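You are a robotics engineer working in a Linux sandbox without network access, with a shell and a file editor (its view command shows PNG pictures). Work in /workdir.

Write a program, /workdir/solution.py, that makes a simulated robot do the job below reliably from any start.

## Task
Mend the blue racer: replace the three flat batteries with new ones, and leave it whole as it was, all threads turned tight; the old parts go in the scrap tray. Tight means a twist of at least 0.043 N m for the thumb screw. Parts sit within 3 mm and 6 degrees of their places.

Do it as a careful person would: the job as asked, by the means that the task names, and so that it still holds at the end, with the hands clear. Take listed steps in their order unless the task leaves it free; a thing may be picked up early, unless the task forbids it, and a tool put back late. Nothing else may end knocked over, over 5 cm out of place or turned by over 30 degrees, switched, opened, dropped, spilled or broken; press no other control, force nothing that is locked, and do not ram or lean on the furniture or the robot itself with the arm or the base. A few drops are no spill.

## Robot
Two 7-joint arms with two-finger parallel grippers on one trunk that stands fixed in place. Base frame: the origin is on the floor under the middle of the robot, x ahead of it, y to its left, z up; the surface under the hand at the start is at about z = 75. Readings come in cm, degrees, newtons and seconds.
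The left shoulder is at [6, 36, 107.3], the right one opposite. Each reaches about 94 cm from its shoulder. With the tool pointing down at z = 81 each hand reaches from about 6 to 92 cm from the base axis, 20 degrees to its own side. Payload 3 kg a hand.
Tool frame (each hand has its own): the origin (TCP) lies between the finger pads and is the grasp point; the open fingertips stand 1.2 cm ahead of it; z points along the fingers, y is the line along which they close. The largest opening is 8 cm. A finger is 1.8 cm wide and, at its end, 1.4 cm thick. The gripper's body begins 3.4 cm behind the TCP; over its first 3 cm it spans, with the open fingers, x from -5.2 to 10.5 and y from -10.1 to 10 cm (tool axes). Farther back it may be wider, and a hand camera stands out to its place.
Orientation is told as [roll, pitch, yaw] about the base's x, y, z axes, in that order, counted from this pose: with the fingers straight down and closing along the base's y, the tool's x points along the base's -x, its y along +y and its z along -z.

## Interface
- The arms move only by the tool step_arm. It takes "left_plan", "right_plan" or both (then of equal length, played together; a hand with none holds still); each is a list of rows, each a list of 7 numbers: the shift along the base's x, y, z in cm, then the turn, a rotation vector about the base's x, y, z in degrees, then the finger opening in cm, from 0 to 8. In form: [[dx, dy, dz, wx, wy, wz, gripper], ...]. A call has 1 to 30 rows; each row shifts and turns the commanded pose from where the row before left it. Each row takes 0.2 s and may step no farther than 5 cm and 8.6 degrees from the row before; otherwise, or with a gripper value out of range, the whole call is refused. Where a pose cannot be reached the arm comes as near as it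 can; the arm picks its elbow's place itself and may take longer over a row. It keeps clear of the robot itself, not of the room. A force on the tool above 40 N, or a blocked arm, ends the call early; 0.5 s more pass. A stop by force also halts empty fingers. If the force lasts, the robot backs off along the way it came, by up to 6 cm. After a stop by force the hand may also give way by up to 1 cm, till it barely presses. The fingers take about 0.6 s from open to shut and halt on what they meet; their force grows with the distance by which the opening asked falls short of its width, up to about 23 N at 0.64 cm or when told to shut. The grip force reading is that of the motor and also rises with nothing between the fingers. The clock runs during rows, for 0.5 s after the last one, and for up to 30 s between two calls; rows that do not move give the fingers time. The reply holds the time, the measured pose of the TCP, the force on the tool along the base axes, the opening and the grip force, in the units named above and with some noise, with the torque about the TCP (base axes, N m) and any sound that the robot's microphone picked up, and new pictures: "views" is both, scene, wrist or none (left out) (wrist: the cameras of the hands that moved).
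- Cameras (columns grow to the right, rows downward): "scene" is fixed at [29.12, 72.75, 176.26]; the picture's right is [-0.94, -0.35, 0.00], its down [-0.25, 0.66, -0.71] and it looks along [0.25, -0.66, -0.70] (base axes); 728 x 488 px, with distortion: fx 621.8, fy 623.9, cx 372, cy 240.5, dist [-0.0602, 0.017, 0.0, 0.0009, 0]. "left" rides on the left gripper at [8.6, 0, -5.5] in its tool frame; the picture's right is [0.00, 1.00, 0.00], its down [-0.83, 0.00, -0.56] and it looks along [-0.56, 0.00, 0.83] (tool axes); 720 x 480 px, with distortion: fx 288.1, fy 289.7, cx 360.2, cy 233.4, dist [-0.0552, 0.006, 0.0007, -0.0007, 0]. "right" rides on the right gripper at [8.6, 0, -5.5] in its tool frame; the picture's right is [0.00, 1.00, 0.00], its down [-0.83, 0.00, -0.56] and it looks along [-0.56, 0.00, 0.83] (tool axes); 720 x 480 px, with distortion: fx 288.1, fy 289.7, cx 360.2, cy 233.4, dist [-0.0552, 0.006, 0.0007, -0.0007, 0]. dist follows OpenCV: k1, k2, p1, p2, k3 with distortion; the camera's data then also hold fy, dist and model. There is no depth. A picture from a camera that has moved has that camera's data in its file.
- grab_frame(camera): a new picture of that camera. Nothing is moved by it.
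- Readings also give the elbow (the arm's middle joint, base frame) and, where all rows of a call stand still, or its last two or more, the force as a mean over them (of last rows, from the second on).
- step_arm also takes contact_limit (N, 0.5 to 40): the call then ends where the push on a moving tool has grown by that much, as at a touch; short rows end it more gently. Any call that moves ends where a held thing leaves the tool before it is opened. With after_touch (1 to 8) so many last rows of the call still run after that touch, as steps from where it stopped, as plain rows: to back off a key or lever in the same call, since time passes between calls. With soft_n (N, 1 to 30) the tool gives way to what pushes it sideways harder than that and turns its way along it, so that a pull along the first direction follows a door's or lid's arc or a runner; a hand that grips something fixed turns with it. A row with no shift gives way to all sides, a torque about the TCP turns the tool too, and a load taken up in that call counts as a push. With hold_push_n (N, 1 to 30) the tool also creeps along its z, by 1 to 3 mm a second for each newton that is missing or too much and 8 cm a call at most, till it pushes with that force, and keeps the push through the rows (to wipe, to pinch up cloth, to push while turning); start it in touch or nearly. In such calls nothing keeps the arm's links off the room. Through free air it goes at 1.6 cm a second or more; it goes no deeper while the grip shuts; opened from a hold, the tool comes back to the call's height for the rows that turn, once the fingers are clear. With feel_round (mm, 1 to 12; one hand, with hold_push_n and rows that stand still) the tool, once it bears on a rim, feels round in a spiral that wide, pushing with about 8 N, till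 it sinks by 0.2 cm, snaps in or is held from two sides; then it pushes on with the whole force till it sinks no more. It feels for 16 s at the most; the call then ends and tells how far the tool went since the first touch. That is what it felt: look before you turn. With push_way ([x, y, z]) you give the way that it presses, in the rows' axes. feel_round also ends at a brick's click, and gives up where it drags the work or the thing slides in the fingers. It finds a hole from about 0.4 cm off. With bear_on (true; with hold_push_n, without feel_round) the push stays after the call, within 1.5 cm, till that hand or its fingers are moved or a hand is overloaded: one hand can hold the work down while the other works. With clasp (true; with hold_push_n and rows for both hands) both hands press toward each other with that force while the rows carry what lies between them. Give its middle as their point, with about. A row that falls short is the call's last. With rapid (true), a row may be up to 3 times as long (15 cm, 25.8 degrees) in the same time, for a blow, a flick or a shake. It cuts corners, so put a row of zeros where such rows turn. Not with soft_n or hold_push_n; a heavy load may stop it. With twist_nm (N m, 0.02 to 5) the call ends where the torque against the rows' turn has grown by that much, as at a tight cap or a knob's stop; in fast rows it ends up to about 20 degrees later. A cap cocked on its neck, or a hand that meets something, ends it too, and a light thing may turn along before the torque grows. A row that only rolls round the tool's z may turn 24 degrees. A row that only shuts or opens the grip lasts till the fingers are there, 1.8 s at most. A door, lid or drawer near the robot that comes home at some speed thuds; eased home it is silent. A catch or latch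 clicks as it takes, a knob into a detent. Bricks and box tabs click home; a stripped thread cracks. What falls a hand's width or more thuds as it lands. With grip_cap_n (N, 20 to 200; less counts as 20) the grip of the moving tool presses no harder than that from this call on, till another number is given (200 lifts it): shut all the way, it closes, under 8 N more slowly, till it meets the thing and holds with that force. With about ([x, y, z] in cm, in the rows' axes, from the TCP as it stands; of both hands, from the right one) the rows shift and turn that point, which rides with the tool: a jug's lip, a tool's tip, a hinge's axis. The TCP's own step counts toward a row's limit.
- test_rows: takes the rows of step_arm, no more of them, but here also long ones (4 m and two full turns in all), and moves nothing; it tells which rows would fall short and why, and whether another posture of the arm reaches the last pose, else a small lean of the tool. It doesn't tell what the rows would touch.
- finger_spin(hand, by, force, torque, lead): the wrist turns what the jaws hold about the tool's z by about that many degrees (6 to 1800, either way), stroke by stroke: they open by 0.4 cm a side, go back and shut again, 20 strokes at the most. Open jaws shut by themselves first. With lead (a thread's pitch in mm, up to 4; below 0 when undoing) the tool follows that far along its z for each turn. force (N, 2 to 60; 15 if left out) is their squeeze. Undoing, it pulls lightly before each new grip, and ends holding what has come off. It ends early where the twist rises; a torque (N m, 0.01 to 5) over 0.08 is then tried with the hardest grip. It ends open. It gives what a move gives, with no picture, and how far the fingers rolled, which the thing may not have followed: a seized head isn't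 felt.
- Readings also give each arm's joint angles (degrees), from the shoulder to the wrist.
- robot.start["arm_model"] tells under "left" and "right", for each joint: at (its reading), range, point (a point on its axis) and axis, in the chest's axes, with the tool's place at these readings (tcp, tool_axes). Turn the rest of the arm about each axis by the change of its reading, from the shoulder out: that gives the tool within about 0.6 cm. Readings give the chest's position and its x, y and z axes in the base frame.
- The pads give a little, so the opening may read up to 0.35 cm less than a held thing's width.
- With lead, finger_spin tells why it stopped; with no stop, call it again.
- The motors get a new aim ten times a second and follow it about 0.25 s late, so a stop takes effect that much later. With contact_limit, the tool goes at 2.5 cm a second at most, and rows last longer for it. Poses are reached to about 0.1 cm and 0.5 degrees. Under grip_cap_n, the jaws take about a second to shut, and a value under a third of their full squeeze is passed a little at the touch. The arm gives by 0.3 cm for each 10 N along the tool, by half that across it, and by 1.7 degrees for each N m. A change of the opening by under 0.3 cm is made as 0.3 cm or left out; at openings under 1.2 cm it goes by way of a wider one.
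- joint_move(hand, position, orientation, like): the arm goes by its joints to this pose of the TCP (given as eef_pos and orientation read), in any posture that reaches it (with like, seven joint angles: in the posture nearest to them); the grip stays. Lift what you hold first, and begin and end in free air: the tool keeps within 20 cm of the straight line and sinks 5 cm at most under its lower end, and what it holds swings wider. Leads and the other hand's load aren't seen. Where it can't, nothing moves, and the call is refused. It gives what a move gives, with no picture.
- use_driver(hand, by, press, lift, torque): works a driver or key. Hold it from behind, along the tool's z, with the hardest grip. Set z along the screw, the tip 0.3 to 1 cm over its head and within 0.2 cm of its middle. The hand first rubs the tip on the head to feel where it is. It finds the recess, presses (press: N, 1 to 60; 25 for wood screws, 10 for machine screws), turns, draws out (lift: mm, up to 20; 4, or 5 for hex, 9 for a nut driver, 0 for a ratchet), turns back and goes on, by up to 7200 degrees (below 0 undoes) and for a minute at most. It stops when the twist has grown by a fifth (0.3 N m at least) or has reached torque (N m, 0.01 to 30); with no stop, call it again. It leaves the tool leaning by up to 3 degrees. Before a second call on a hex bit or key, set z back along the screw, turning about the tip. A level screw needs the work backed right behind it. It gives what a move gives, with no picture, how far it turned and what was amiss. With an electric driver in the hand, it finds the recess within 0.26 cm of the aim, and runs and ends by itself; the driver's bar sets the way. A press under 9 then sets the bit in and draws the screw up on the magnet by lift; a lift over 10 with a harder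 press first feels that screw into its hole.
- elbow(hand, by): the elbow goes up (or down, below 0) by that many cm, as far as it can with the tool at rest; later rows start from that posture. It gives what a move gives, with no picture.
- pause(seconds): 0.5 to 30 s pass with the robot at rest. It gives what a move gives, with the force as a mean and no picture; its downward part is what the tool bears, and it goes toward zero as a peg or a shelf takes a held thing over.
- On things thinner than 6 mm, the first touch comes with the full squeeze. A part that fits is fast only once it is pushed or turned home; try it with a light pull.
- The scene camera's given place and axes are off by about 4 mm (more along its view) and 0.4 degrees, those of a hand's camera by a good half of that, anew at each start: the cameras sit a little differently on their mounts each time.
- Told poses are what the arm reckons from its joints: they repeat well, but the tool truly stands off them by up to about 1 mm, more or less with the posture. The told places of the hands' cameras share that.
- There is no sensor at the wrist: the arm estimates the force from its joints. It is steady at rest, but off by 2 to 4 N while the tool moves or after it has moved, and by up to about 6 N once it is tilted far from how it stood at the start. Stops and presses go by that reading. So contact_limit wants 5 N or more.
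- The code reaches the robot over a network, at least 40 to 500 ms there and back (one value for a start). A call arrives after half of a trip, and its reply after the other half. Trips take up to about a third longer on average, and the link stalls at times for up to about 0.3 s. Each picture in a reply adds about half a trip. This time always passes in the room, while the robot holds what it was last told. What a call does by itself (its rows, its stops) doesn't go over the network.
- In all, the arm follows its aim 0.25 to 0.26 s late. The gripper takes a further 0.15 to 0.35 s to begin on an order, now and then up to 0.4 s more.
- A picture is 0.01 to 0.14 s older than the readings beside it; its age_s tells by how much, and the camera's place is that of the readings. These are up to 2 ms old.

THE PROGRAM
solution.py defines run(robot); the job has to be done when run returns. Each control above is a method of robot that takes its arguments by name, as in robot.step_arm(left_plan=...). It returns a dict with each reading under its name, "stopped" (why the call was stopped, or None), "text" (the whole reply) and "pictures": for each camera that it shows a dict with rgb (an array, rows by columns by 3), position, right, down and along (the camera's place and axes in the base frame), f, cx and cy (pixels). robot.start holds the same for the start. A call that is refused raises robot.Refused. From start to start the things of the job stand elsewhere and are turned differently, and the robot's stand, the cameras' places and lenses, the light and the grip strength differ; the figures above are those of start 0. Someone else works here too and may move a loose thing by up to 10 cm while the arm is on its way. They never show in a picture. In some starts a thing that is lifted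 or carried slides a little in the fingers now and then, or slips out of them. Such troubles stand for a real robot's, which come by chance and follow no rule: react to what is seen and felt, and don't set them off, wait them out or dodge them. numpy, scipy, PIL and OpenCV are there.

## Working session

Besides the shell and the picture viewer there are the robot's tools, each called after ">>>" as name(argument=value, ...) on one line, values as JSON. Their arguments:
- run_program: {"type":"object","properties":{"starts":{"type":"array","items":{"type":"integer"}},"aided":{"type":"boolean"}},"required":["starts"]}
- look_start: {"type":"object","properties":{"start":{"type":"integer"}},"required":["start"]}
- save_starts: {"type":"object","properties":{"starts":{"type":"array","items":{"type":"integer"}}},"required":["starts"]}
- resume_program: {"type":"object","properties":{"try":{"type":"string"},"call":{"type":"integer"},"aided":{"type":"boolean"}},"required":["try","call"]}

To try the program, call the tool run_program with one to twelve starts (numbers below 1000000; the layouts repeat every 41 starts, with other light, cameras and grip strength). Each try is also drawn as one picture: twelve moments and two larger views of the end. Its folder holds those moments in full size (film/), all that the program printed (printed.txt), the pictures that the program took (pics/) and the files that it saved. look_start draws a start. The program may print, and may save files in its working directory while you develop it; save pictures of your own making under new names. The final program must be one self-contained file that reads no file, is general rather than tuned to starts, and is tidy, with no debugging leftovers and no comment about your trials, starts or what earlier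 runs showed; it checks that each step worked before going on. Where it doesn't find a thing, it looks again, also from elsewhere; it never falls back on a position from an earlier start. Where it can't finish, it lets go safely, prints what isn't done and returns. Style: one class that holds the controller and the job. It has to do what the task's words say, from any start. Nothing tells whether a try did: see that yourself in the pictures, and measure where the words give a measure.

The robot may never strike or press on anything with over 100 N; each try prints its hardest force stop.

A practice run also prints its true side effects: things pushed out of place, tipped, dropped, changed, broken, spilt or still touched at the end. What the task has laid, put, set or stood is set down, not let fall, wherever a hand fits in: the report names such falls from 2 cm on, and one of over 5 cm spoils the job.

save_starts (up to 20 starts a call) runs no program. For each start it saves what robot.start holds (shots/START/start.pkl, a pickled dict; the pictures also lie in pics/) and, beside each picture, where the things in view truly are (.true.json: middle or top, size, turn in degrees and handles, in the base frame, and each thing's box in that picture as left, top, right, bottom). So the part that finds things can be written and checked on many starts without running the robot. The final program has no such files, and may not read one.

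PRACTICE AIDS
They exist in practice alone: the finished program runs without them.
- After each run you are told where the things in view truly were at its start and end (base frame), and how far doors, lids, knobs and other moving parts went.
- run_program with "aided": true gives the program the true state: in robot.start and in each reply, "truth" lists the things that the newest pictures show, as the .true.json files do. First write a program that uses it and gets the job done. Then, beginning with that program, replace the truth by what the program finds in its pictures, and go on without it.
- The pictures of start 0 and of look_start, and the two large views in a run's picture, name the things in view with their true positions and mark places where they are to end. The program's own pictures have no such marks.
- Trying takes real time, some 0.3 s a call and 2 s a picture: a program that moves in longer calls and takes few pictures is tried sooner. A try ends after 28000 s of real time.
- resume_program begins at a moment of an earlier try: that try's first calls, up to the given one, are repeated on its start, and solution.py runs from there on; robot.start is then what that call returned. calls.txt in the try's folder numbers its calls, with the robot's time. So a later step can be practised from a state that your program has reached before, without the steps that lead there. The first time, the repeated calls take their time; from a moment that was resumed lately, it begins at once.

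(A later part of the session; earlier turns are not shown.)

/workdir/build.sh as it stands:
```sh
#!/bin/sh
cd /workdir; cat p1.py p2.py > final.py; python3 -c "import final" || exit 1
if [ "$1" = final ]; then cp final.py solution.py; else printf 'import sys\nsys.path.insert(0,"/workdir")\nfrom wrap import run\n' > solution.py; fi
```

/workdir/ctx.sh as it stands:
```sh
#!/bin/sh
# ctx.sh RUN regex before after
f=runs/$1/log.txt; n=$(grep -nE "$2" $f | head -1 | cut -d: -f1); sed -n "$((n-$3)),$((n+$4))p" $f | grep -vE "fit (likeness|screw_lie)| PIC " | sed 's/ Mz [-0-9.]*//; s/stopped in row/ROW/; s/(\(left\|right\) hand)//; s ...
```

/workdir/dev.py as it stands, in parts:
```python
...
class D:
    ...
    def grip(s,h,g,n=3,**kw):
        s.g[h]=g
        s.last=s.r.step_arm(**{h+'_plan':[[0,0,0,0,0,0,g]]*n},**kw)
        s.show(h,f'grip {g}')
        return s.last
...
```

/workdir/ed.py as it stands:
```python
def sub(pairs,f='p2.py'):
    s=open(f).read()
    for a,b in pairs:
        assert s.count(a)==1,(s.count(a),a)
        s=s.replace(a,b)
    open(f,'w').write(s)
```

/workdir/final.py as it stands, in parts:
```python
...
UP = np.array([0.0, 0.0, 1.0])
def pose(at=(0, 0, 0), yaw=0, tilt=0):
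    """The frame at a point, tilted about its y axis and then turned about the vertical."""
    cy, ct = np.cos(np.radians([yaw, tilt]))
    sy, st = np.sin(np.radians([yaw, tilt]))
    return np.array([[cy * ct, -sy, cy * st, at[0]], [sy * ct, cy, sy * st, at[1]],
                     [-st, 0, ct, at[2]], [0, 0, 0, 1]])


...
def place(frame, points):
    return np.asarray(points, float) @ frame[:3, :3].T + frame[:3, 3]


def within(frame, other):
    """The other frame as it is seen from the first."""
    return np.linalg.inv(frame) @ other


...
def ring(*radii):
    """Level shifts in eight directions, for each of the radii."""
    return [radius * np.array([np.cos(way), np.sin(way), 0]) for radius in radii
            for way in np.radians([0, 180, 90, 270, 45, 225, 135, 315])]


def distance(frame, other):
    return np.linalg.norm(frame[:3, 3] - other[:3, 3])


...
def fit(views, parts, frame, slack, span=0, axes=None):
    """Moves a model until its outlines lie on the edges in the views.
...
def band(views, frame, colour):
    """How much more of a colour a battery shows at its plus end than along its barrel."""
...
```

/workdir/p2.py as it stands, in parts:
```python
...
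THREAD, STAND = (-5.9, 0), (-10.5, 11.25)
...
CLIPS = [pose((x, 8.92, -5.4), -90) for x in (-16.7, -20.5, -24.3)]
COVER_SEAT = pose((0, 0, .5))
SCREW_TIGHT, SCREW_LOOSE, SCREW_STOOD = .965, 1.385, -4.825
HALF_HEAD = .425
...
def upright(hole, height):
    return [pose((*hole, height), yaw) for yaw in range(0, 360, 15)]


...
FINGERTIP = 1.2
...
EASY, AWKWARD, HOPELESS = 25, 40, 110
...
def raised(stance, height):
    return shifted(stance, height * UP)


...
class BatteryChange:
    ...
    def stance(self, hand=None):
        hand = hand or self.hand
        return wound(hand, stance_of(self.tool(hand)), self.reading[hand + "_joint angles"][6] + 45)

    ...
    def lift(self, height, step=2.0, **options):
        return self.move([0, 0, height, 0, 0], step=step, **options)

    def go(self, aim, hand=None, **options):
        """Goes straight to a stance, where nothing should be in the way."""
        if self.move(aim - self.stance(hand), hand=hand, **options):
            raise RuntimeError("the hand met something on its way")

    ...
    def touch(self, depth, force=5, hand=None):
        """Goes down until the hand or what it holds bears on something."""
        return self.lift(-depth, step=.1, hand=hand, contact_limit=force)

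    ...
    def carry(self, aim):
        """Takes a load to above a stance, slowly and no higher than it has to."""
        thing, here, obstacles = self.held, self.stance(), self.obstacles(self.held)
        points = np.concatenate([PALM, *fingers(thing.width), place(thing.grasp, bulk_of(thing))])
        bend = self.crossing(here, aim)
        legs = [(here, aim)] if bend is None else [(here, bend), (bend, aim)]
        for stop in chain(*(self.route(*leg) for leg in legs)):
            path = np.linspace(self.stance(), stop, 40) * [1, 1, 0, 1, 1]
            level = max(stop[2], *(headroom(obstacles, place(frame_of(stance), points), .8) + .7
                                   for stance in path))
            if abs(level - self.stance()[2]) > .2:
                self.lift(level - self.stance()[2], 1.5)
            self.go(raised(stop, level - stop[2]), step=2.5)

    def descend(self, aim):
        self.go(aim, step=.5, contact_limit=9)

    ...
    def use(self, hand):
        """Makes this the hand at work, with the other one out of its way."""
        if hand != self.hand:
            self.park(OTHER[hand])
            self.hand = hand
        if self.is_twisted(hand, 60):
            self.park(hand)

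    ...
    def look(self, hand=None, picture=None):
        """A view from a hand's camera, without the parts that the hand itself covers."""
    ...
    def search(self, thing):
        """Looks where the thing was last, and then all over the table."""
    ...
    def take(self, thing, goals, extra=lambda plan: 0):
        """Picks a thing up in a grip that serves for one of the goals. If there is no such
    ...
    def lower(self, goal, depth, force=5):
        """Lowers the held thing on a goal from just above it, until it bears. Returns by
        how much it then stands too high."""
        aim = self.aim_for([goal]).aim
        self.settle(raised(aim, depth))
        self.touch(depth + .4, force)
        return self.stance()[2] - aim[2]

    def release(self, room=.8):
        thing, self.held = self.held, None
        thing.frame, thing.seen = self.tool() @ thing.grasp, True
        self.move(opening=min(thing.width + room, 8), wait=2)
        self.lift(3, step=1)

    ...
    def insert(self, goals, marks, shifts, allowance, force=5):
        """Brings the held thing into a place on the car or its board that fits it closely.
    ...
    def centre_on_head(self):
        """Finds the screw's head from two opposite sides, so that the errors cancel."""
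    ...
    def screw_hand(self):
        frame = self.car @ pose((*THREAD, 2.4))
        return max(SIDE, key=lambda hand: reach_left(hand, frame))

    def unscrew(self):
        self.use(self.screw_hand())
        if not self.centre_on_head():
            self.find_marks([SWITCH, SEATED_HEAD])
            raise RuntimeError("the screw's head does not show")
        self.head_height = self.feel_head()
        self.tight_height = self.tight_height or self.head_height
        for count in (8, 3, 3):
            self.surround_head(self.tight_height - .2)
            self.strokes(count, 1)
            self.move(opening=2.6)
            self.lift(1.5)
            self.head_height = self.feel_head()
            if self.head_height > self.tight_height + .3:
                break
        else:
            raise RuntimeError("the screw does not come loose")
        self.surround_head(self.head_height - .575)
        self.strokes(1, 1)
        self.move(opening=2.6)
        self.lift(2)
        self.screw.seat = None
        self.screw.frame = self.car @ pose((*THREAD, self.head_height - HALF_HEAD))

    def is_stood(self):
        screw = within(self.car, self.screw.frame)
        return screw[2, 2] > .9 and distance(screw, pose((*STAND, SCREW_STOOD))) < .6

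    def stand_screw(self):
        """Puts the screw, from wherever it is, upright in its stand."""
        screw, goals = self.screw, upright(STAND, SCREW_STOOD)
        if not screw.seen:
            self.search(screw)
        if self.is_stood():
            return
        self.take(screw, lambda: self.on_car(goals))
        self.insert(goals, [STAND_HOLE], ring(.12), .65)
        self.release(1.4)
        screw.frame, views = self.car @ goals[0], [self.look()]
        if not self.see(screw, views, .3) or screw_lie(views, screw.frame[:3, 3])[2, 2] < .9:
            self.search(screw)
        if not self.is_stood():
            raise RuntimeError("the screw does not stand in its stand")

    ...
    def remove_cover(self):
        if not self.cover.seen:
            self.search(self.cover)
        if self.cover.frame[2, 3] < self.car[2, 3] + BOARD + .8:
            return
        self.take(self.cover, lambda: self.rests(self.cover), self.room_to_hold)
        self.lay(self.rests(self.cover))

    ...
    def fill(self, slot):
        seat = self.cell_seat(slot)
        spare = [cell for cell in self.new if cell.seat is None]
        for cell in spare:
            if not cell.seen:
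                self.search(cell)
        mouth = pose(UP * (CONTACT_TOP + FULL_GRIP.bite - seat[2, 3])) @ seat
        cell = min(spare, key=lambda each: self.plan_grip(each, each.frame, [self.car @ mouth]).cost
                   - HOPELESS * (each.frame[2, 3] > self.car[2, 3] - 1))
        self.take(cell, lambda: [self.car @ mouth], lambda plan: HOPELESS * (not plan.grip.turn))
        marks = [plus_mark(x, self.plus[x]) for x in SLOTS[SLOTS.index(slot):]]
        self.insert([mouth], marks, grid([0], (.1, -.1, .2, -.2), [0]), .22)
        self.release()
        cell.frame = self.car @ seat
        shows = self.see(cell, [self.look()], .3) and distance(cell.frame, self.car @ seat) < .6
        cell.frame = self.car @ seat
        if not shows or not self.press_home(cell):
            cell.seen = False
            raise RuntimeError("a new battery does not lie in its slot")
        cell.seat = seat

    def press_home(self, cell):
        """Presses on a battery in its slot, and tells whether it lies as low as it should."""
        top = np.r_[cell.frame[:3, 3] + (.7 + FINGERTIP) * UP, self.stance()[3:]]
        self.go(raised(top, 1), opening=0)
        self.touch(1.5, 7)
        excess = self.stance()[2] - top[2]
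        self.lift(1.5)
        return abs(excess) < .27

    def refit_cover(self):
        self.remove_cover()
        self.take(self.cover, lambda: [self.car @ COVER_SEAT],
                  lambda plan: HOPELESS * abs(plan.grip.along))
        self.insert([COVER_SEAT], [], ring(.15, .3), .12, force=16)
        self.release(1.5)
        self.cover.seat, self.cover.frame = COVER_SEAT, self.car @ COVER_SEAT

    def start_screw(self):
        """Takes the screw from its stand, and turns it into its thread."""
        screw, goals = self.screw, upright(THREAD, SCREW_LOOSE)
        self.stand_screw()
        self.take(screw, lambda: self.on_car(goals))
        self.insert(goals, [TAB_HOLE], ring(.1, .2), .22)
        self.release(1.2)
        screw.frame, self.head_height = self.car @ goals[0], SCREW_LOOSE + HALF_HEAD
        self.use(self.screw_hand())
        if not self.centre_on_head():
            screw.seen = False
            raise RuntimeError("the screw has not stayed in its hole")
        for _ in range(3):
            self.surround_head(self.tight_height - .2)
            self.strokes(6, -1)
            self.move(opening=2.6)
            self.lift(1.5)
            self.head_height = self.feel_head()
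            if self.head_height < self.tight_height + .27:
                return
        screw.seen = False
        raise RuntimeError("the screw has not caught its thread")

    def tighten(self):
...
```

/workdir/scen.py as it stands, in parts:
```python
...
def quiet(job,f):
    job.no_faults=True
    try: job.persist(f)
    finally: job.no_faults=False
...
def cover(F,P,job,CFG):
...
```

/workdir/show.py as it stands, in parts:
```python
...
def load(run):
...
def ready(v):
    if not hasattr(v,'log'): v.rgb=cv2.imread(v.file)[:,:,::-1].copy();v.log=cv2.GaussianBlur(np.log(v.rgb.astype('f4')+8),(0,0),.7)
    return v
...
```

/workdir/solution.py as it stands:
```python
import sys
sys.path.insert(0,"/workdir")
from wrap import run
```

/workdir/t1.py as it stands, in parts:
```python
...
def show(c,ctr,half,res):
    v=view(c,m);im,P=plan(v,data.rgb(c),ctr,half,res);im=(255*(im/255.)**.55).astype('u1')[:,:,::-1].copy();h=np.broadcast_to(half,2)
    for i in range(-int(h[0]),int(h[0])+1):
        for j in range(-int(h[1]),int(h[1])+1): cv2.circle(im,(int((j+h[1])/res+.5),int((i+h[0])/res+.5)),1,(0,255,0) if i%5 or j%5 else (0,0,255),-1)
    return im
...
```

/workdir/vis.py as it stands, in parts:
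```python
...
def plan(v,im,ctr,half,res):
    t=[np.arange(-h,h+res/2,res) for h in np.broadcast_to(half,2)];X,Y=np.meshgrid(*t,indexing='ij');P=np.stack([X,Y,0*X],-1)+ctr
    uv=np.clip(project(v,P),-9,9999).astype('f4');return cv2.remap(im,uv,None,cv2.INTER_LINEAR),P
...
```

```bash
cd /workdir && for r in 054_start75 055_start86 055_start88; do echo == $r; awk '/refit_cover$/{f=1} f' runs/$r/log.txt | grep -E "snap|click|LOWER|HEAD|touch<lower|insert<refit_cover \[|release<refit" | grep -v "settle\|descend" | sed 's/  */ /g; s/, /,/g; s/stopped in row.*force on the tool change/STOP/' | cut -c1-220; python3 - $r <<'E'
import show,sys
views,fits=show.load(sys.argv[1]);l=None
for v in views[-14:]:
    t=[(t['name'][:5],t['centre'],t['yaw'],t['tilt']) for t in v.truth if t['name'] in('blue racer','cell cover')]
    if t!=l: print(v.call,t);l=t
E
done
```

```text
== 054_start75
c443 796.5 r touch<lower<insert [73.31,-3.15,84.67] [-0.1,8.1,-90.3] Fz 11.2 Mz 0.09 w 5.85 j [31,-8,104] 
 LOWER the cover 0.2
c444 797.5 r insert<refit_cover [73.22,-3.21,84.9] [-0.1,8.1,-90.3] Fz -0.5 Mz 0.06 w 5.85 j [31,-8,104] 
c448 804.4 r touch<lower<insert [73.37,-2.98,84.67] [-0.1,8.2,-90.2] Fz 10.5 Mz 0.23 w 5.85 j [31,-8,104] 
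 LOWER the cover 0.2
c449 805.5 r insert<refit_cover [73.35,-3.0,84.89] [-0.1,8.1,-90.2] Fz -0.7 Mz -0.02 w 5.85 j [31,-8,104] 
c453 812.3 r touch<lower<insert [73.37,-3.34,84.59] [-0.1,8.4,-90.1] Fz 9.0 Mz 0.3 w 5.85 j [30,-8,104] 
 LOWER the cover 0.12
c454 814.3 r release<refit_cover [73.37,-3.34,84.61] [-0.1,8.5,-90.1] Fz -0.1 Mz 0.15 w 7.37 j [30,-8,104] 
c455 815.7 r release<refit_cover [73.29,-3.36,87.14] [-0.1,8.1,-90.2] Fz -0.5 Mz 0.01 w 7.37 j [31,-9,104] 
c481 855.7 r touch<lower<insert [73.34,-9.27,85.3] [-0.1,0.2,89.7] Fz -1.0 Mz 0.09 w 1.52 j [9,15,-60] STOP 
 LOWER the thumb screw 0.02
c494 882.7 r strokes<start_screw [73.39,-8.64,85.43] [0.2,-0.1,-77.3] Fz -0.6 Mz 0.12 w 1.52 j [32,-14,92] ['heard: snap']
 HEAD 1.46
 HEAD 1.36
422 [('cell ', [76.2, -24.5, 76.9], -90.0, 0), ('blue ', [73.3, -3.1, 80.5], -90.0, 0)]
441 [('cell ', [73.3, -3.7, 85.8], -90.0, 0), ('blue ', [73.3, -3.1, 80.5], -90.0, 0)]
445 [('cell ', [73.1, -3.7, 84.0], -90.0, 2), ('blue ', [73.2, -3.1, 80.5], -90.0, 0)]
450 [('cell ', [73.2, -3.5, 84.1], -90.0, 2), ('blue ', [73.3, -3.1, 80.5], -90.0, 0)]
458 [('cell ', [73.3, -3.8, 83.8], -90.0, 0), ('blue ', [73.3, -3.1, 80.5], -90.0, 0)]
487 [('cell ', [73.3, -3.9, 83.8], -90.0, 0), ('blue ', [73.2, -3.1, 80.5], -90.0, 0)]
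== 055_start86
c432 804.0 r touch<lower<insert [68.35,12.07,84.65] [0.4,0.2,89.9] Fz 11.1 Mz 0.14 w 5.84 j [27,20,-45] 
 LOWER the cover 0.14
c433 805.1 r insert<refit_cover [68.33,12.08,84.87] [0.2,0.0,89.9] Fz -0.4 Mz 0.09 w 5.84 j [26,20,-45] 
c439 814.5 r touch<lower<insert [68.34,12.19,84.55] [0.3,0.3,89.8] Fz 8.6 Mz 0.1 w 5.84 j [27,20,-45] 
 LOWER the cover 0.04
c440 816.6 r release<refit_cover [68.34,12.19,84.57] [0.3,0.3,89.8] Fz 0.8 Mz 0.26 w 7.36 j [27,20,-45] 
c441 818.2 r release<refit_cover [68.38,12.24,87.1] [0.3,0.3,89.8] Fz -0.7 Mz 0.19 w 7.36 j [27,20,-45] 
c458 845.9 r touch<lower<insert [68.22,5.9,85.56] [0.2,0.2,90.2] Fz 1.6 Mz 0.13 w 1.52 j [19,21,-46] STOP 
 LOWER the thumb screw 0.34
c463 852.8 r touch<lower<insert [68.26,5.99,85.63] [0.2,0.2,90.2] Fz 1.0 Mz 0.17 w 1.52 j [19,21,-46] STOP 
 LOWER the thumb screw 0.43
c468 860.2 r touch<lower<insert [68.25,5.77,85.2] [0.2,0.1,90.2] Fz 0.6 Mz 0.23 w 1.5 j [19,21,-47] STOP 
 LOWER the thumb screw 0.0
 HEAD 1.47
c503 993.1 l tighten [68.16,6.09,85.41] [-0.2,0.8,-130.6] Fz -0.3 Mz -0.06 w 2.48 j [7,21,-93] the twist at the wrist rose to the torque asked for ['heard: snap','fingers rolled: 457.0','strokes: 5','stopped: the twist a
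 HEAD 1.35
412 [('cell ', [71.3, -9.5, 76.9], -90.0, 0), ('blue ', [68.3, 11.9, 80.5], -90.0, 0)]
422 [('cell ', [71.2, -9.5, 76.9], -90.0, 0), ('blue ', [68.3, 11.9, 80.5], -90.0, 0)]
429 [('cell ', [68.3, 11.0, 85.8], -90.0, 0), ('blue ', [68.3, 11.9, 80.5], -90.0, 0)]
434 [('cell ', [68.3, 11.1, 84.0], -90.0, 0), ('blue ', [68.3, 11.9, 80.5], -90.0, 0)]
444 [('cell ', [68.3, 11.1, 83.8], -90.0, 0), ('blue ', [68.3, 11.9, 80.5], -90.0, 0)]
475 [('cell ', [68.2, 11.1, 83.8], -91.0, 0), ('blue ', [68.3, 11.9, 80.5], -90.0, 0)]
== 055_start88
c411 846.9 r touch<lower<insert [63.34,-3.23,84.62] [0.0,-0.8,89.4] Fz 9.7 Mz 0.13 w 5.84 j [12,18,-50] 
 LOWER the cover 0.13
c412 848.2 r insert<refit_cover [63.3,-3.35,84.89] [0.1,-0.4,89.3] Fz -0.5 Mz -0.01 w 5.84 j [12,18,-50] 
c415 855.0 r touch<lower<insert [63.3,-3.18,84.51] [0.0,-0.2,89.3] Fz 9.4 Mz 0.09 w 5.84 j [13,18,-49] ['heard: snap']
 LOWER the cover 0.02
c416 857.3 r release<refit_cover [63.3,-3.18,84.51] [0.0,-0.2,89.3] Fz 1.1 Mz 0.05 w 7.33 j [13,18,-49] 
c417 859.0 r release<refit_cover [63.3,-3.16,87.05] [0.0,-0.2,89.3] Fz -1.3 Mz -0.04 w 7.33 j [12,18,-50] 
c440 899.4 r touch<lower<insert [63.27,-9.43,85.16] [0.0,0.0,89.7] Fz 1.7 Mz -0.04 w 1.51 j [7,18,-55] STOP 
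 LOWER the thumb screw -0.07
 HEAD 1.44
 HEAD 1.37
381 [('cell ', [66.2, -24.7, 76.9], -90.0, 0), ('blue ', [63.3, -3.2, 80.5], -90.0, 0)]
401 [('cell ', [66.2, -24.7, 76.9], -91.0, 0), ('blue ', [63.3, -3.2, 80.5], -90.0, 0)]
408 [('cell ', [63.2, -4.1, 85.8], -91.0, 1), ('blue ', [63.3, -3.2, 80.5], -90.0, 0)]
413 [('cell ', [63.3, -4.2, 84.0], -91.0, 1), ('blue ', [63.3, -3.2, 80.5], -90.0, 0)]
420 [('cell ', [63.3, -4.0, 83.6], -90.0, 0), ('blue ', [63.3, -3.2, 80.5], -90.0, 0)]
446 [('cell ', [63.2, -4.0, 83.6], -90.0, 0), ('blue ', [63.2, -3.2, 80.5], -90.0, 0)]
```

```bash
cd /workdir && awk '/^c604 /{f=1} /^c616 /{f=0} f' runs/055_start83/log.txt | grep -v "fit " | sed 's/  */ /g; s/, /,/g' | cut -c1-260
```

```text
c604 1032.5 r close_on<pick<take [67.26,-10.0,86.77] [0.4,0.0,75.2] Fz 1.7 Mz 0.03 w 1.53 j [7,17,-43] 
c605 PIC right
 GRASP the thumb screw [0.34,0.0,-0.7,0.0,-0.0] err ([0.04,0.23,-0.0],77.0,13)
c606 1034.2 r pick<take<stand_screw [67.29,-9.96,88.37] [0.4,0.0,75.1] Fz -1.8 Mz -0.26 w 1.53 j [7,18,-44] 
c607 1035.6 r carry<travel<insert [67.4,-9.94,86.1] [0.5,0.0,75.1] Fz 1.6 Mz 0.0 w 1.53 j [6,18,-43] stopped in row 4 (right hand): the force on the tool passed ['stops so far: 1,the hardest at 40 N']
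c608 1037.0 r carry<travel<insert [67.51,-9.7,86.1] [-2.5,-0.6,58.8] Fz 3.4 Mz -0.17 w 1.51 j [10,14,-26] stopped in row 4 (right hand): the force on the tool passed ['stops so far: 2,the hardest at 47 N']
PRINT c608 the hand met something on its way
c609 1038.0 r carry<travel<lay [67.54,-9.7,86.12] [-1.9,-0.2,58.9] Fz 3.9 Mz -0.12 w 1.51 j [10,14,-26] stopped in row 3 (right hand): the force on the tool passed ['stops so far: 3,the hardest at 47 N']
c610 1040.1 r carry<travel<lay [67.59,-7.12,85.98] [0.0,17.6,93.7] Fz -0.3 Mz -0.03 w 1.39 j [17,14,-48] stopped in row 7 (right hand): the force on the tool passed ['stops so far: 4,the hardest at 47 N']
PRINT c610 the hand met something on its way
c611 1041.1 r clear_hand [67.61,-7.13,86.01] [-0.2,17.6,93.9] Fz 1.4 Mz -0.27 w 1.4 j [17,14,-48] stopped in row 2 (right hand): the force on the tool changed ['stops so far: 4,the hardest at 47 N']
c612 1042.5 r release<clear_hand [67.67,-7.3,86.07] [-0.4,17.7,93.4] Fz 4.9 Mz -0.18 w 2.3 j [17,14,-48] ['stops so far: 4,the hardest at 47 N']
c613 1043.8 r release<clear_hand [67.6,-7.13,88.91] [-0.2,17.6,93.7] Fz 0.6 Mz -0.15 w 2.3 j [17,14,-49] ['stops so far: 4,the hardest at 47 N']
c614 1045.2 r clear_hand [67.58,-7.12,89.0] [-0.2,17.6,94.1] Fz 0.7 Mz -0.13 w 3.11 j [17,14,-49] ['stops so far: 4,the hardest at 47 N']
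c615 1046.2 r clear_hand [67.57,-7.14,89.09] [-0.2,17.6,94.1] Fz 0.3 Mz -0.12 w 3.11 j [17,14,-50] ['stops so far: 4,the hardest at 47 N']
```

```bash
cd /workdir && cp p2.py p2_v4.py && cat > /tmp/e.py <<'E'
import sys; sys.path.insert(0,'/workdir')
from ed import sub
sub([
("""COVER_SEAT = pose((0, 0, .5))
""","""COVER_SEAT, COVER_TOP = pose((0, 0, .5)), 1.08
"""),
("""            if abs(level - self.stance()[2]) > .2:
                self.lift(level - self.stance()[2], 1.5)
""","""            rise = level - self.stance()[2]
            if rise > .2:
                self.lift(rise, 1.5)
            elif rise < -.2:
                self.descend(raised(self.stance(), rise))
"""),
("""        self.touch(depth + .4, force)
        return self.stance()[2] - aim[2]
""","""        self.touch(depth + .2 + .04 * force, force)
        return self.stance()[2] - aim[2]

    def press(self, top, tilt, force):
        \"\"\"Presses with shut fingers where a thing's top should be. Returns by how much it
        then stands too high.\"\"\"
        aim = np.r_[top + FINGERTIP * UP, self.stance()[3], tilt]
        self.go(raised(aim, 1), opening=0)
        self.touch(1.2 + .05 * force, force)
        excess = self.stance()[2] - aim[2]
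        self.lift(1.1 + .05 * force)
        return excess
"""),
("""        if not shows or not self.press_home(cell):
""","""        if not shows or abs(self.press(cell.frame[:3, 3] + .7 * UP, self.stance()[4], 7)) > .27:
"""),
('''    def press_home(self, cell):
        """Presses on a battery in its slot, and tells whether it lies as low as it should."""
        top = np.r_[cell.frame[:3, 3] + (.7 + FINGERTIP) * UP, self.stance()[3:]]
        self.go(raised(top, 1), opening=0)
        self.touch(1.5, 7)
        excess = self.stance()[2] - top[2]
        self.lift(1.5)
        return abs(excess) < .27

''',''),
('''    def refit_cover(self):
        self.remove_cover()
        self.take(self.cover, lambda: [self.car @ COVER_SEAT],
                  lambda plan: HOPELESS * abs(plan.grip.along))
        self.insert([COVER_SEAT], [], ring(.15, .3), .12, force=16)
        self.release(1.5)
        self.cover.seat, self.cover.frame = COVER_SEAT, self.car @ COVER_SEAT
''','''    def refit_cover(self):
        """Pushes the cover on. It is home if it snaps, or lies flush once it is pressed."""
        self.remove_cover()
        self.take(self.cover, lambda: [self.car @ COVER_SEAT],
                  lambda plan: HOPELESS * abs(plan.grip.along) + 2 * abs(plan.aim[4]))
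        self.insert([COVER_SEAT], [], ring(.15, .3), .08, force=16)
        snapped = "snap" in self.reading["text"]
        self.release(1.5)
        if not snapped and any(self.press(place(self.car, (x, 0, COVER_TOP)), 0, 20) > .15
                               for x in (0, -3.5, 3.5)):
            self.cover.seen = False
            raise RuntimeError("the cover does not lie flush")
        self.cover.seat, self.cover.frame = COVER_SEAT, self.car @ COVER_SEAT
'''),
('''        screw, goals = self.screw, upright(THREAD, SCREW_LOOSE)
        self.stand_screw()
''','''        screw, goals = self.screw, upright(THREAD, SCREW_LOOSE)
        self.stand_screw()
'''),
], f='p2.py')
E
python3 /tmp/e.py && ./build.sh; grep -h -A1 "STEP 12" runs/04[138]*/log.txt runs/05[45]*/log.txt | grep PLAN | sed 's/.*, \([-0-9.]*\)\] cost.*/\1/' | sort | uniq -c
```

```text
     58 0.0
```

```bash
cd /workdir && cat > /tmp/e.py <<'E'
import sys; sys.path.insert(0,'/workdir')
from ed import sub
sub([
('''    def unscrew(self):
        self.use(self.screw_hand())
''','''    def unscrew(self):
        self.screw.seen = False
        self.use(self.screw_hand())
'''),
('''        self.screw.seat = None
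        self.screw.frame = self.car @ pose((*THREAD, self.head_height - HALF_HEAD))

    def is_stood(self):
        screw = within(self.car, self.screw.frame)
        return screw[2, 2] > .9 and distance(screw, pose((*STAND, SCREW_STOOD))) < .6
''','''        self.screw.seat, self.screw.seen = None, True
        self.screw.frame = self.car @ pose((*THREAD, self.head_height - HALF_HEAD))

    def stands_in(self, hole, height):
        screw = within(self.car, self.screw.frame)
        return screw[2, 2] > .9 and distance(screw, pose((*hole, height))) < .7
'''),
('''            self.search(screw)
        if self.is_stood():
            return
''','''            self.search(screw)
            if self.stands_in(THREAD, (SCREW_LOOSE + SCREW_TIGHT) / 2):
                self.unscrew()
        if self.stands_in(STAND, SCREW_STOOD):
            return
'''),
('''        if not self.is_stood():
''','''        if not self.stands_in(STAND, SCREW_STOOD):
'''),
('''        screw.frame, self.head_height = self.car @ goals[0], SCREW_LOOSE + HALF_HEAD
        self.use(self.screw_hand())
        if not self.centre_on_head():
            screw.seen = False
''','''        screw.seen, self.head_height = False, SCREW_LOOSE + HALF_HEAD
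        self.use(self.screw_hand())
        if not self.centre_on_head():
'''),
('''        screw.seen = False
        raise RuntimeError("the screw has not caught its thread")
''','''        raise RuntimeError("the screw has not caught its thread")
'''),
], f='p2.py')
E
python3 /tmp/e.py && ./build.sh; cat >> scen.py <<'E'
def seat(F,P,job,CFG):
    """repeated seating with forced errors, then a broken-off start of the screw"""
    import zlib
    rng=np.random.default_rng([CFG.get('seed',0),zlib.crc32(P.start['pictures']['left']['rgb'][:9].tobytes())])
    for f in (job.survey,job.unscrew,job.stand_screw,job.remove_cover): quiet(job,f)
    ins,pr=job.insert,job.press;S={}
    def press(*a):
        e=pr(*a);P.log('PRINT PRESS',round(e,2));print('p',round(e,2),end=' ');return e
    job.press=press
    def insert(goals,marks,shifts,allowance,force=5):
        mode=S.pop('mode',None)
        if mode=='deaf': ins(goals,marks,shifts,allowance,force);job.reading['text']=''
        elif mode=='weak':
            t=job.touch;job.touch=lambda d,f=5,hand=None:t(d-.6,4)
            try: ins(goals,marks,[],9,force)
            finally: job.touch=t
        elif mode=='off': ins([F.pose(F.ring(.45)[rng.integers(8)])@g for g in goals],marks,[],9,force)
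        else: ins(goals,marks,shifts,allowance,force)
    job.insert=insert
    for k,mode in enumerate(CFG['modes']):
        if k: quiet(job,job.remove_cover)
        S['mode']=mode;print('\n',mode,end=' ');P.log('PRINT MODE',mode);quiet(job,job.refit_cover);job.look()
        print([(t['centre'][2],t['tilt']) for t in P.truth if t['name']=='cell cover'],end=' ')
    st=job.strokes;n=[CFG.get('breaks',1)]
    def strokes(count,way):
        if way<0 and n[0]: n[0]-=1;st(int(rng.integers(1,7)),way);raise RuntimeError('broken off')
        st(count,way)
    job.strokes=strokes
    quiet(job,job.start_screw);quiet(job,job.tighten);print('done')
E
echo '{"scenario":"seat","modes":["deaf","weak","off","off",null],"seed":1}' > cfg.json
```

```text
(no output)
```

>>> run_program(starts=[83,75,86,74,81,38], aided=true)

```text
start 83: the program ran to its end; ended at 1519 s after 806 calls; force stops 0; side effects: none; picture: runs/056_start83/film.png
truly, at the start (base frame, cm): fresh battery middle [69.3, -14.7, 77.7], turned -90.0 degrees; fresh battery middle [69.3, -18.5, 77.7], turned -90.0 degrees; fresh battery middle [69.3, -22.3, 77.7], turned -90.0 degrees; cell cover middle [78.3, 1.1, 83.6], turned -90.0 degrees; thumb screw middle [78.3, -3.9, 83.5], turned -90.0 degrees; rally scrap top [70.5, 22.7, 76.8], turned -90.0 degrees; scrap tray middle [70.5, 22.7, 77.9], turned -90.0 degrees; blue racer middle [78.3, 1.8, 80.5], turned -90.0 degrees; battery job board middle [75.5, 2.0, 78.6], turned -90.0 degrees
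truly, at the end (base frame, cm): fresh battery middle [69.3, -14.7, 77.7], turned -90.0 degrees; fresh battery middle [69.3, -18.5, 77.7], turned -90.0 degrees; fresh battery middle [69.3, -22.3, 77.7], turned -90.0 degrees; cell cover middle [78.2, 1.0, 83.6], turned -91.0 degrees; thumb screw middle [78.2, -4.0, 83.5], turned -104.0 degrees; rally scrap top [70.5, 22.7, 76.8], turned -90.0 degrees; blue racer middle [78.3, 1.8, 80.5], turned -90.0 degrees; battery job board middle [75.5, 2.0, 78.6], turned -90.0 degrees; blue racer leaflet middle [102.3, -19.5, 88.3], turned -91.0 degrees; test button middle [100.0, 12.0, 77.0], slid to -0.0 (shut 0.0, open 0.3); scrap tray middle [70.5, 22.7, 77.9], turned -90.0 degrees; tester spring middle [102.6, 14.5, 77.5], slid to -0.0 (shut 0.0, open 0.3); battery tester middle [104.0, 12.0, 76.5], turned -90.0 degrees; screwdriver middle [94.2, 26.3, 75.8], turned -70.0 degrees; rechargeable battery middle [118.0, 13.4, 75.9], turned -84.0 degrees
truly, parts that move: test button slides from 0 (shut) to 3 (open) mm: -0 at the start, -0 to -0 on the way, -0 at the end; tester spring slides from 0 (shut) to 3 (open) mm: -0 at the start, -0 to -0 on the way, -0 at the end; tester needle turns from 0 (shut) to 85 (open) degrees: 0 at the start, 0 to 0 on the way, 0 at the end; charger switch slides from 0 (shut) to 14 (open) mm: 0 at the start, 0 to 0 on the way, 0 at the end; green box lid turns from 0 (shut) to 115 (open) degrees: -0 at the start, -0 to -0 on the way, -0 at the end

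 deaf p -0.03 p -0.03 p 0.0 [(83.6, 0)] 
 weak [(83.6, 0)] 
 off p 0.22 [(83.6, 0)] 
 off p 0.5 [(83.6, 0)] 
 None [(83.6, 0)] done
t 1518.8 MB 285

start 75: the program ran to its end; ended at 1561 s after 784 calls; force stops 0; side effects: none; picture: runs/056_start75/film.png
truly, at the start (base frame, cm): fresh battery middle [64.3, -19.7, 77.7], turned -90.0 degrees; fresh battery middle [64.3, -23.5, 77.7], turned -90.0 degrees; fresh battery middle [64.3, -27.3, 77.7], turned -90.0 degrees; cell cover middle [73.3, -3.9, 83.6], turned -90.0 degrees; thumb screw middle [73.3, -8.9, 83.5], turned -90.0 degrees; rally scrap top [65.5, 17.7, 76.8], turned -90.0 degrees; scrap tray middle [65.5, 17.7, 77.9], turned -90.0 degrees; blue racer middle [73.3, -3.2, 80.5], turned -90.0 degrees; battery job board middle [70.5, -3.0, 78.6], turned -90.0 degrees; screwdriver middle [89.2, 21.3, 75.8], turned -70.0 degrees
truly, at the end (base frame, cm): fresh battery middle [64.3, -19.7, 77.7], turned -90.0 degrees; fresh battery middle [64.3, -23.5, 77.7], turned -90.0 degrees; fresh battery middle [64.3, -27.3, 77.7], turned -90.0 degrees; cell cover middle [73.3, -4.0, 83.6], turned -90.0 degrees; thumb screw middle [73.3, -9.0, 83.5], turned -89.0 degrees; rally scrap top [65.5, 17.7, 76.8], turned -90.0 degrees; blue racer middle [73.4, -3.2, 80.5], turned -90.0 degrees; battery job board middle [70.5, -3.0, 78.6], turned -90.0 degrees; blue racer leaflet middle [94.9, -26.1, 88.3], turned -89.0 degrees; test button middle [95.0, 7.0, 77.0], slid to -0.0 (shut 0.0, open 0.3); scrap tray middle [65.5, 17.7, 77.9], turned -90.0 degrees; tester spring middle [97.6, 9.5, 77.5], slid to -0.0 (shut 0.0, open 0.3); battery tester middle [99.0, 7.0, 76.5], turned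 -90.0 degrees; screwdriver middle [89.2, 21.3, 75.8], turned -70.0 degrees; rechargeable battery middle [113.0, 8.4, 75.9], turned -84.0 degrees
truly, parts that move: test button slides from 0 (shut) to 3 (open) mm: -0 at the start, -0 to -0 on the way, -0 at the end; tester spring slides from 0 (shut) to 3 (open) mm: -0 at the start, -0 to -0 on the way, -0 at the end; tester needle turns from 0 (shut) to 85 (open) degrees: 0 at the start, 0 to 0 on the way, 0 at the end; green box lid turns from 0 (shut) to 115 (open) degrees: -0 at the start, -0 to -0 on the way, -0 at the end; charger switch slides from 0 (shut) to 14 (open) mm: 0 at the start, 0 to 0 on the way, 0 at the end

 deaf p -0.02 p -0.01 p -0.01 [(83.6, 0)] 
 weak [(83.6, 0)] 
 off p 0.44 [(83.6, 0)] 
 off p 0.21 [(83.6, 0)] 
 None [(83.6, 0)] done
t 1560.5 MB 313

start 86: the program ran to its end; ended at 1705 s after 795 calls; force stops 0; side effects: none; picture: runs/056_start86/film.png
truly, at the start (base frame, cm): fresh battery middle [59.3, -4.7, 77.7], turned -90.0 degrees; fresh battery middle [59.3, -8.5, 77.7], turned -90.0 degrees; fresh battery middle [59.3, -12.3, 77.7], turned -90.0 degrees; cell cover middle [68.3, 11.1, 83.6], turned -90.0 degrees; thumb screw middle [68.3, 6.1, 83.5], turned -90.0 degrees; rally scrap top [60.5, 32.7, 76.8], turned -90.0 degrees; scrap tray middle [60.5, 32.7, 77.9], turned -90.0 degrees; blue racer middle [68.3, 11.8, 80.5], turned -90.0 degrees; battery job board middle [65.5, 12.0, 78.6], turned -90.0 degrees; blue racer leaflet middle [90.6, -11.4, 88.3], turned -94.0 degrees
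truly, at the end (base frame, cm): fresh battery middle [59.3, -4.7, 77.7], turned -90.0 degrees; fresh battery middle [59.3, -8.5, 77.7], turned -90.0 degrees; fresh battery middle [59.3, -12.3, 77.7], turned -90.0 degrees; cell cover middle [68.3, 11.0, 83.6], turned -91.0 degrees; thumb screw middle [68.2, 6.0, 83.5], turned 27.0 degrees; blue racer middle [68.3, 11.8, 80.5], turned -91.0 degrees; battery job board middle [65.5, 11.9, 78.6], turned -90.0 degrees; blue racer leaflet middle [90.6, -11.4, 88.3], turned -94.0 degrees; test button middle [90.0, 22.0, 77.0], slid to -0.0 (shut 0.0, open 0.3); scrap tray middle [60.5, 32.7, 77.9], turned -90.0 degrees; tester spring middle [92.6, 24.5, 77.5], slid to -0.0 (shut 0.0, open 0.3); battery tester middle [94.0, 22.0, 76.5], turned -90.0 degrees; screwdriver middle [84.2, 36.3, 75.8], turned -70.0 degrees; rechargeable battery middle [108.0, 23.4, 75.9], turned -84.0 degrees
truly, parts that move: test button slides from 0 (shut) to 3 (open) mm: -0 at the start, -0 to -0 on the way, -0 at the end; tester spring slides from 0 (shut) to 3 (open) mm: -0 at the start, -0 to -0 on the way, -0 at the end; tester needle turns from 0 (shut) to 85 (open) degrees: 0 at the start, 0 to 0 on the way, 0 at the end; green box lid turns from 0 (shut) to 115 (open) degrees: -0 at the start, -0 to -0 on the way, -0 at the end; charger switch slides from 0 (shut) to 14 (open) mm: 0 at the start, 0 to 0 on the way, 0 at the end; front charger spring slides from 0 (shut) to 3 (open) mm: -0 at the start, -0 to -0 on the way, -0 at the end

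 deaf p -0.08 p -0.05 p -0.05 [(83.6, 0)] 
 weak p -0.04 p -0.04 p -0.06 [(83.6, 0)] 
 off p 0.17 [(83.6, 0)] 
 off p 0.33 [(83.6, 0)] 
 None [(83.6, 0)] done
t 1704.6 MB 317

start 74: the program ran to its end; ended at 1629 s after 830 calls; force stops 0; side effects: none; picture: runs/056_start74/film.png
truly, at the start (base frame, cm): fresh battery middle [54.3, -9.7, 77.7], turned -90.0 degrees; fresh battery middle [54.3, -13.5, 77.7], turned -90.0 degrees; fresh battery middle [54.3, -17.3, 77.7], turned -90.0 degrees; cell cover middle [63.3, 6.1, 83.6], turned -90.0 degrees; thumb screw middle [63.3, 1.1, 83.5], turned -90.0 degrees; rally scrap top [55.5, 27.7, 76.8], turned -90.0 degrees; scrap tray middle [55.5, 27.7, 77.9], turned -90.0 degrees; blue racer middle [63.3, 6.8, 80.5], turned -90.0 degrees; battery job board middle [60.5, 7.0, 78.6], turned -90.0 degrees; blue racer leaflet middle [85.1, -10.2, 88.3], turned -91.0 degrees
truly, at the end (base frame, cm): fresh battery middle [54.3, -9.7, 77.7], turned -90.0 degrees; fresh battery middle [54.3, -13.5, 77.7], turned -90.0 degrees; fresh battery middle [54.3, -17.3, 77.7], turned -90.0 degrees; cell cover middle [63.3, 6.1, 83.6], turned -90.0 degrees; thumb screw middle [63.3, 1.1, 83.5], turned 103.0 degrees; rally scrap top [55.5, 27.7, 76.8], turned -90.0 degrees; blue racer middle [63.3, 6.8, 80.5], turned -90.0 degrees; battery job board middle [60.5, 7.0, 78.6], turned -90.0 degrees; blue racer leaflet middle [85.1, -10.2, 88.3], turned -91.0 degrees; test button middle [85.0, 17.0, 77.0], slid to -0.0 (shut 0.0, open 0.3); scrap tray middle [55.5, 27.7, 77.9], turned -90.0 degrees; battery tester middle [89.0, 17.0, 76.5], turned -90.0 degrees; screwdriver middle [79.2, 31.3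, 75.8], turned -70.0 degrees; rechargeable battery middle [103.0, 18.4, 75.9], turned -84.0 degrees
truly, parts that move: test button slides from 0 (shut) to 3 (open) mm: -0 at the start, -0 to -0 on the way, -0 at the end; tester spring slides from 0 (shut) to 3 (open) mm: -0 at the start, -0 to -0 on the way, -0 at the end; tester needle turns from 0 (shut) to 85 (open) degrees: 0 at the start, 0 to 0 on the way, 0 at the end; charger switch slides from 0 (shut) to 14 (open) mm: 0 at the start, 0 to 0 on the way, 0 at the end; green box lid turns from 0 (shut) to 115 (open) degrees: -0 at the start, -0 to -0 on the way, -0 at the end; front charger spring slides from 0 (shut) to 3 (open) mm: -0 at the start, -0 to -0 on the way, -0 at the end

 deaf p -0.03 p -0.02 p -0.02 [(83.6, 0)] 
 weak [(83.6, 0)] 
 off p 0.49 [(83.6, 0)] 
 off p 0.2 [(83.6, 0)] 
 None [(83.6, 0)] done
t 1629.1 MB 311

start 81: the program ran to its end; ended at 1696 s after 743 calls; force stops 0; side effects: none; picture: runs/056_start81/film.png
truly, at the start (base frame, cm): fresh battery middle [69.3, -24.7, 77.7], turned -90.0 degrees; fresh battery middle [69.3, -28.5, 77.7], turned -90.0 degrees; fresh battery middle [69.3, -32.3, 77.7], turned -90.0 degrees; cell cover middle [78.3, -8.9, 83.6], turned -90.0 degrees; thumb screw middle [78.3, -13.9, 83.5], turned -90.0 degrees; rally scrap top [70.5, 12.7, 76.8], turned -90.0 degrees; scrap tray middle [70.5, 12.7, 77.9], turned -90.0 degrees; blue racer middle [78.3, -8.2, 80.5], turned -90.0 degrees; battery job board middle [75.5, -8.0, 78.6], turned -90.0 degrees; screwdriver middle [94.2, 16.3, 75.8], turned -70.0 degrees
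truly, at the end (base frame, cm): fresh battery middle [69.3, -24.7, 77.7], turned -90.0 degrees; fresh battery middle [69.3, -28.5, 77.7], turned -90.0 degrees; fresh battery middle [69.3, -32.3, 77.7], turned -90.0 degrees; cell cover middle [78.3, -8.9, 83.6], turned -91.0 degrees; thumb screw middle [78.2, -13.9, 83.5], turned 137.0 degrees; rally scrap top [70.5, 12.7, 76.8], turned -90.0 degrees; blue racer middle [78.3, -8.1, 80.5], turned -91.0 degrees; battery job board middle [75.5, -8.0, 78.6], turned -90.0 degrees; blue racer leaflet middle [103.8, -24.5, 88.3], turned -90.0 degrees; test button middle [100.0, 2.0, 77.0], slid to -0.0 (shut 0.0, open 0.3); scrap tray middle [70.5, 12.7, 77.9], turned -90.0 degrees; tester spring middle [102.6, 4.5, 77.5], slid to -0.0 (shut 0.0, open 0.3); battery tester middle [104.0, 2.0, 76.5], turned -90.0 degrees; screwdriver middle [94.2, 16.3, 75.8], turned -70.0 degrees
truly, parts that move: test button slides from 0 (shut) to 3 (open) mm: -0 at the start, -0 to -0 on the way, -0 at the end; tester spring slides from 0 (shut) to 3 (open) mm: -0 at the start, -0 to -0 on the way, -0 at the end; tester needle turns from 0 (shut) to 85 (open) degrees: 0 at the start, 0 to 0 on the way, 0 at the end; charger switch slides from 0 (shut) to 14 (open) mm: 0 at the start, 0 to 0 on the way, 0 at the end; green box lid turns from 0 (shut) to 115 (open) degrees: -0 at the start, -0 to -0 on the way, -0 at the end

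 deaf p -0.03 p -0.03 p -0.06 [(83.6, 0)] 
 weak [(83.6, 0)] 
 off p 0.17 [(83.6, 0)] 
 off p -0.03 p -0.03 p -0.03 [(83.6, 0)] 
 None [(83.6, 0)] done
t 1696.0 MB 318

start 38: the program ran to its end; ended at 1835 s after 798 calls; force stops 1, the hardest at 40 N; side effects: none; picture: runs/056_start38/film.png
truly, at the start (base frame, cm): fresh battery middle [64.3, -4.7, 77.7], turned -90.0 degrees; fresh battery middle [64.3, -8.5, 77.7], turned -90.0 degrees; fresh battery middle [64.3, -12.3, 77.7], turned -90.0 degrees; cell cover middle [73.3, 11.1, 83.6], turned -90.0 degrees; thumb screw middle [73.3, 6.1, 83.5], turned -90.0 degrees; rally scrap top [65.5, 32.7, 76.8], turned -90.0 degrees; scrap tray middle [65.5, 32.7, 77.9], turned -90.0 degrees; blue racer middle [73.3, 11.8, 80.5], turned -90.0 degrees; battery job board middle [70.5, 12.0, 78.6], turned -90.0 degrees; blue racer leaflet middle [96.7, -7.7, 88.3], turned -90.0 degrees
truly, at the end (base frame, cm): fresh battery middle [64.3, -4.7, 77.7], turned -90.0 degrees; fresh battery middle [64.3, -8.5, 77.7], turned -90.0 degrees; fresh battery middle [64.3, -12.3, 77.7], turned -90.0 degrees; cell cover middle [73.3, 11.0, 83.6], turned -91.0 degrees; thumb screw middle [73.2, 6.1, 83.5], turned 21.0 degrees; rally scrap top [65.5, 32.7, 76.8], turned -90.0 degrees; blue racer middle [73.3, 11.8, 80.5], turned -91.0 degrees; battery job board middle [70.5, 12.0, 78.6], turned -90.0 degrees; blue racer leaflet middle [96.7, -7.7, 88.3], turned -90.0 degrees; test button middle [95.0, 22.0, 77.0], slid to -0.0 (shut 0.0, open 0.3); scrap tray middle [65.5, 32.7, 77.9], turned -90.0 degrees; tester spring middle [97.6, 24.5, 77.5], slid to -0.0 (shut 0.0, open 0.3); battery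 tester middle [99.0, 22.0, 76.5], turned -90.0 degrees; screwdriver middle [89.2, 36.3, 75.8], turned -70.0 degrees; rechargeable battery middle [113.0, 23.4, 75.9], turned -84.0 degrees
truly, parts that move: test button slides from 0 (shut) to 3 (open) mm: -0 at the start, -0 to -0 on the way, -0 at the end; tester spring slides from 0 (shut) to 3 (open) mm: -0 at the start, -0 to -0 on the way, -0 at the end; tester needle turns from 0 (shut) to 85 (open) degrees: 0 at the start, 0 to 0 on the way, 0 at the end; charger switch slides from 0 (shut) to 14 (open) mm: 0 at the start, 0 to 0 on the way, 0 at the end; green box lid turns from 0 (shut) to 115 (open) degrees: -0 at the start, -0 to -0 on the way, -0 at the end

 deaf p -0.03 p -0.02 p -0.03 [(83.6, 0)] 
 weak [(83.6, 0)] 
 off p 0.29 [(83.6, 0)] 
 off p 0.42 [(83.6, 0)] 
 None [(83.6, 0)] done
t 1834.5 MB 338
```

```bash
cd /workdir && for d in runs/056_*; do echo == $d; grep -E "PRINT|RECOGNISE|LOWER the cover|HEAD|snap" $d/log.txt | grep -v "scrap tray" | sed -E 's/.*heard: snap.*/S/; s/ *LOWER the cover /L/; s/ *RECOGNISE the (cover|thumb screw) [0-9]+ /R/; s/ err.*//; s/PRINT //; s/ *HEAD /H/; s/c[0-9]+ the cover does not lie flush/NF/; s/, /,/g' | tr '\n' ' '; echo; done; ./ctx.sh 056_start38 "force on the tool passed" 4 3 200
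```

```text
== runs/056_start38
H1.36 H1.78 R0.93 [-10,11,-5,-90,0] L-0.02 MODE deaf S L-0.0 PRESS -0.03 PRESS -0.02 PRESS -0.03 L-0.02 MODE weak S L0.05 L0.0 MODE off L0.34 PRESS 0.29 NF R0.83 [0,0,1,0,2] L0.21 S L0.23 L-0.14 MODE off L0.5 PRESS 0.42 NF R0.82 [0,0,1,0,0] L0.21 S L0.15 L0.01 MODE None S L0.02 c635 broken off R0.70 [-6,0,1,-90,0] H1.49 H1.78 R0.89 [-11,11,-5,-90,0] H1.44 H1.35 
== runs/056_start74
H1.35 H1.77 L0.02 MODE deaf S L-0.02 PRESS -0.03 PRESS -0.02 PRESS -0.02 L0.03 MODE weak S L-0.0 L0.01 MODE off L0.32 PRESS 0.49 NF R0.70 [0,0,1,-1,1] L0.22 S L0.23 L-0.02 MODE off L0.17 PRESS 0.2 NF R0.75 [0,0,1,0,-2] L-0.03 c511 the cover left the fingers R0.97 [21,-4,-6,-1,1] S L-0.02 L-0.01 MODE None S L0.0 c666 broken off R0.85 [-6,0,1,-90,0] H1.42 H1.78 H1.44 H1.34 
== runs/056_start75
H1.37 H1.76 c165 the cover left the fingers R1.00 [-21,-2,-6,0,0] MODE deaf L0.1 S L-0.05 PRESS -0.02 PRESS -0.01 PRESS -0.01 L0.59 c254 the cover left the fingers R0.97 [-21,-3,-6,0,0] MODE weak S L0.01 L0.0 MODE off L0.1 PRESS 0.44 NF R0.78 [0,-1,1,0,0] L0.17 S L0.14 L-0.01 MODE off L0.14 PRESS 0.21 NF R0.81 [0,0,1,0,2] L-0.02 S L-0.03 L0.01 MODE None S L0.05 c639 broken off R0.86 [-6,0,1,-89,0] H1.63 H1.8 H1.44 H1.35 
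== runs/056_start81
H1.34 H1.78 L-0.05 MODE deaf S L-0.05 PRESS -0.03 PRESS -0.03 PRESS -0.06 L-0.01 MODE weak S L-0.03 L0.0 MODE off L0.55 PRESS 0.17 NF R0.82 [0,0,1,-1,1] L-0.0 S L-0.02 L-0.05 MODE off L0.29 S PRESS -0.03 PRESS -0.03 PRESS -0.03 L-0.04 MODE None S L-0.04 c599 broken off R0.87 [-6,0,1,-89,0] H1.44 H1.79 H1.43 H1.37 
== runs/056_start83
H1.36 H1.79 L0.02 MODE deaf S L0.0 PRESS -0.03 PRESS -0.03 PRESS 0.0 L-0.01 MODE weak S L0.03 L0.03 MODE off L0.18 PRESS 0.22 NF R0.77 [0,0,1,0,-2] L-0.13 S L-0.06 L-0.05 MODE off L0.49 PRESS 0.5 NF R0.78 [0,0,1,0,-2] L0.23 S L0.17 L-0.0 MODE None S L0.02 c655 broken off R0.78 [-6,0,1,-90,0] H1.59 H1.79 H1.45 H1.37 
== runs/056_start86
H1.37 H1.78 L-0.03 MODE deaf S L-0.01 PRESS -0.08 PRESS -0.05 PRESS -0.05 L0.03 MODE weak L0.2 S PRESS -0.04 PRESS -0.04 PRESS -0.06 L-0.02 MODE off L0.21 PRESS 0.17 NF R0.74 [0,0,1,0,-2] L0.0 S L-0.03 L-0.02 MODE off L0.22 PRESS 0.33 NF R0.77 [0,0,1,0,-2] L0.12 S L0.07 L-0.03 MODE None S L-0.0 c639 broken off R0.87 [-6,0,1,-90,0] H1.51 H1.79 H1.44 H1.38 
 fit see_grasp<look [62] m 0.17 d [0.0,-0.0,0.15,-0.0,0.16]
 fit see_grasp<look [62] m 0.03 d [0.0,0.0,-0.03,-0.0,0.04]
 GRASP the cover [0.02,-0.01,-0.85,-179.96,0.17] err ([-0.03,-0.08,-0.0],-91.0,0)
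c347 766.2 l settle<lower<insert [72.87,12.31,85.79] [-0.1,0.0,-90.1] Fz -0.5 w 5.84 j [7,15,-63] 
c348 771.2 l touch<lower<insert [73.01,12.27,84.82] [0.9,-0.1,-90.1] Fz -0.9 w 5.84 j [7,15,-62] ROW 21 : the force on the tool passed ['stops so far: 1,the hardest at 40 N']
 LOWER the cover 0.34
c349 773.0 l release<refit_cover [73.02,12.28,84.82] [0.9,-0.1,-90.0] Fz -2.0 w 7.34 j [7,14,-62] ['stops so far: 1,the hardest at 40 N']
c350 774.7 l release<refit_cover [73.05,12.29,87.79] [-0.1,-0.4,-90.0] Fz -1.0 w 7.34 j [6,15,-63] ['stops so far: 1,the hardest at 40 N']
```

```bash
cd /workdir && rm cfg.json; cat > t20.py <<'E'
import show,glob,numpy as np,final as F
o=[]
for d in sorted(glob.glob('runs/05[45]_*')+glob.glob('runs/048_*')):
    views,fits=show.load(d[5:])
    for st,ns,parts,f0,f1,m,*_ in fits:
        if st=='see<fill':
            v=[show.ready(views[ns[0]])]
            o.append((F.band(v,f1,F.RED),F.band(v,f1@F.pose(yaw=180),F.RED),m,F.fit(v,parts,f0@F.pose(yaw=180),[.6,.6,.03,0,0,1.2],.3).match))
o=np.array(o);print(len(o));print(o.min(0),o.max(0),np.median(o,0));print(o[np.argsort(o[:,0]-o[:,1])[:5]])
E
python3 t20.py
```

```text
109
[ 0.45 -0.1   0.69  0.37] [0.92 0.07 0.99 0.77] [ 0.78 -0.01  0.87  0.58]
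[[0.45 0.04 0.83 0.5 ]
 [0.49 0.01 0.77 0.6 ]
 [0.53 0.04 0.76 0.58]
 [0.53 0.04 0.76 0.62]
 [0.52 0.02 0.7  0.62]]
```

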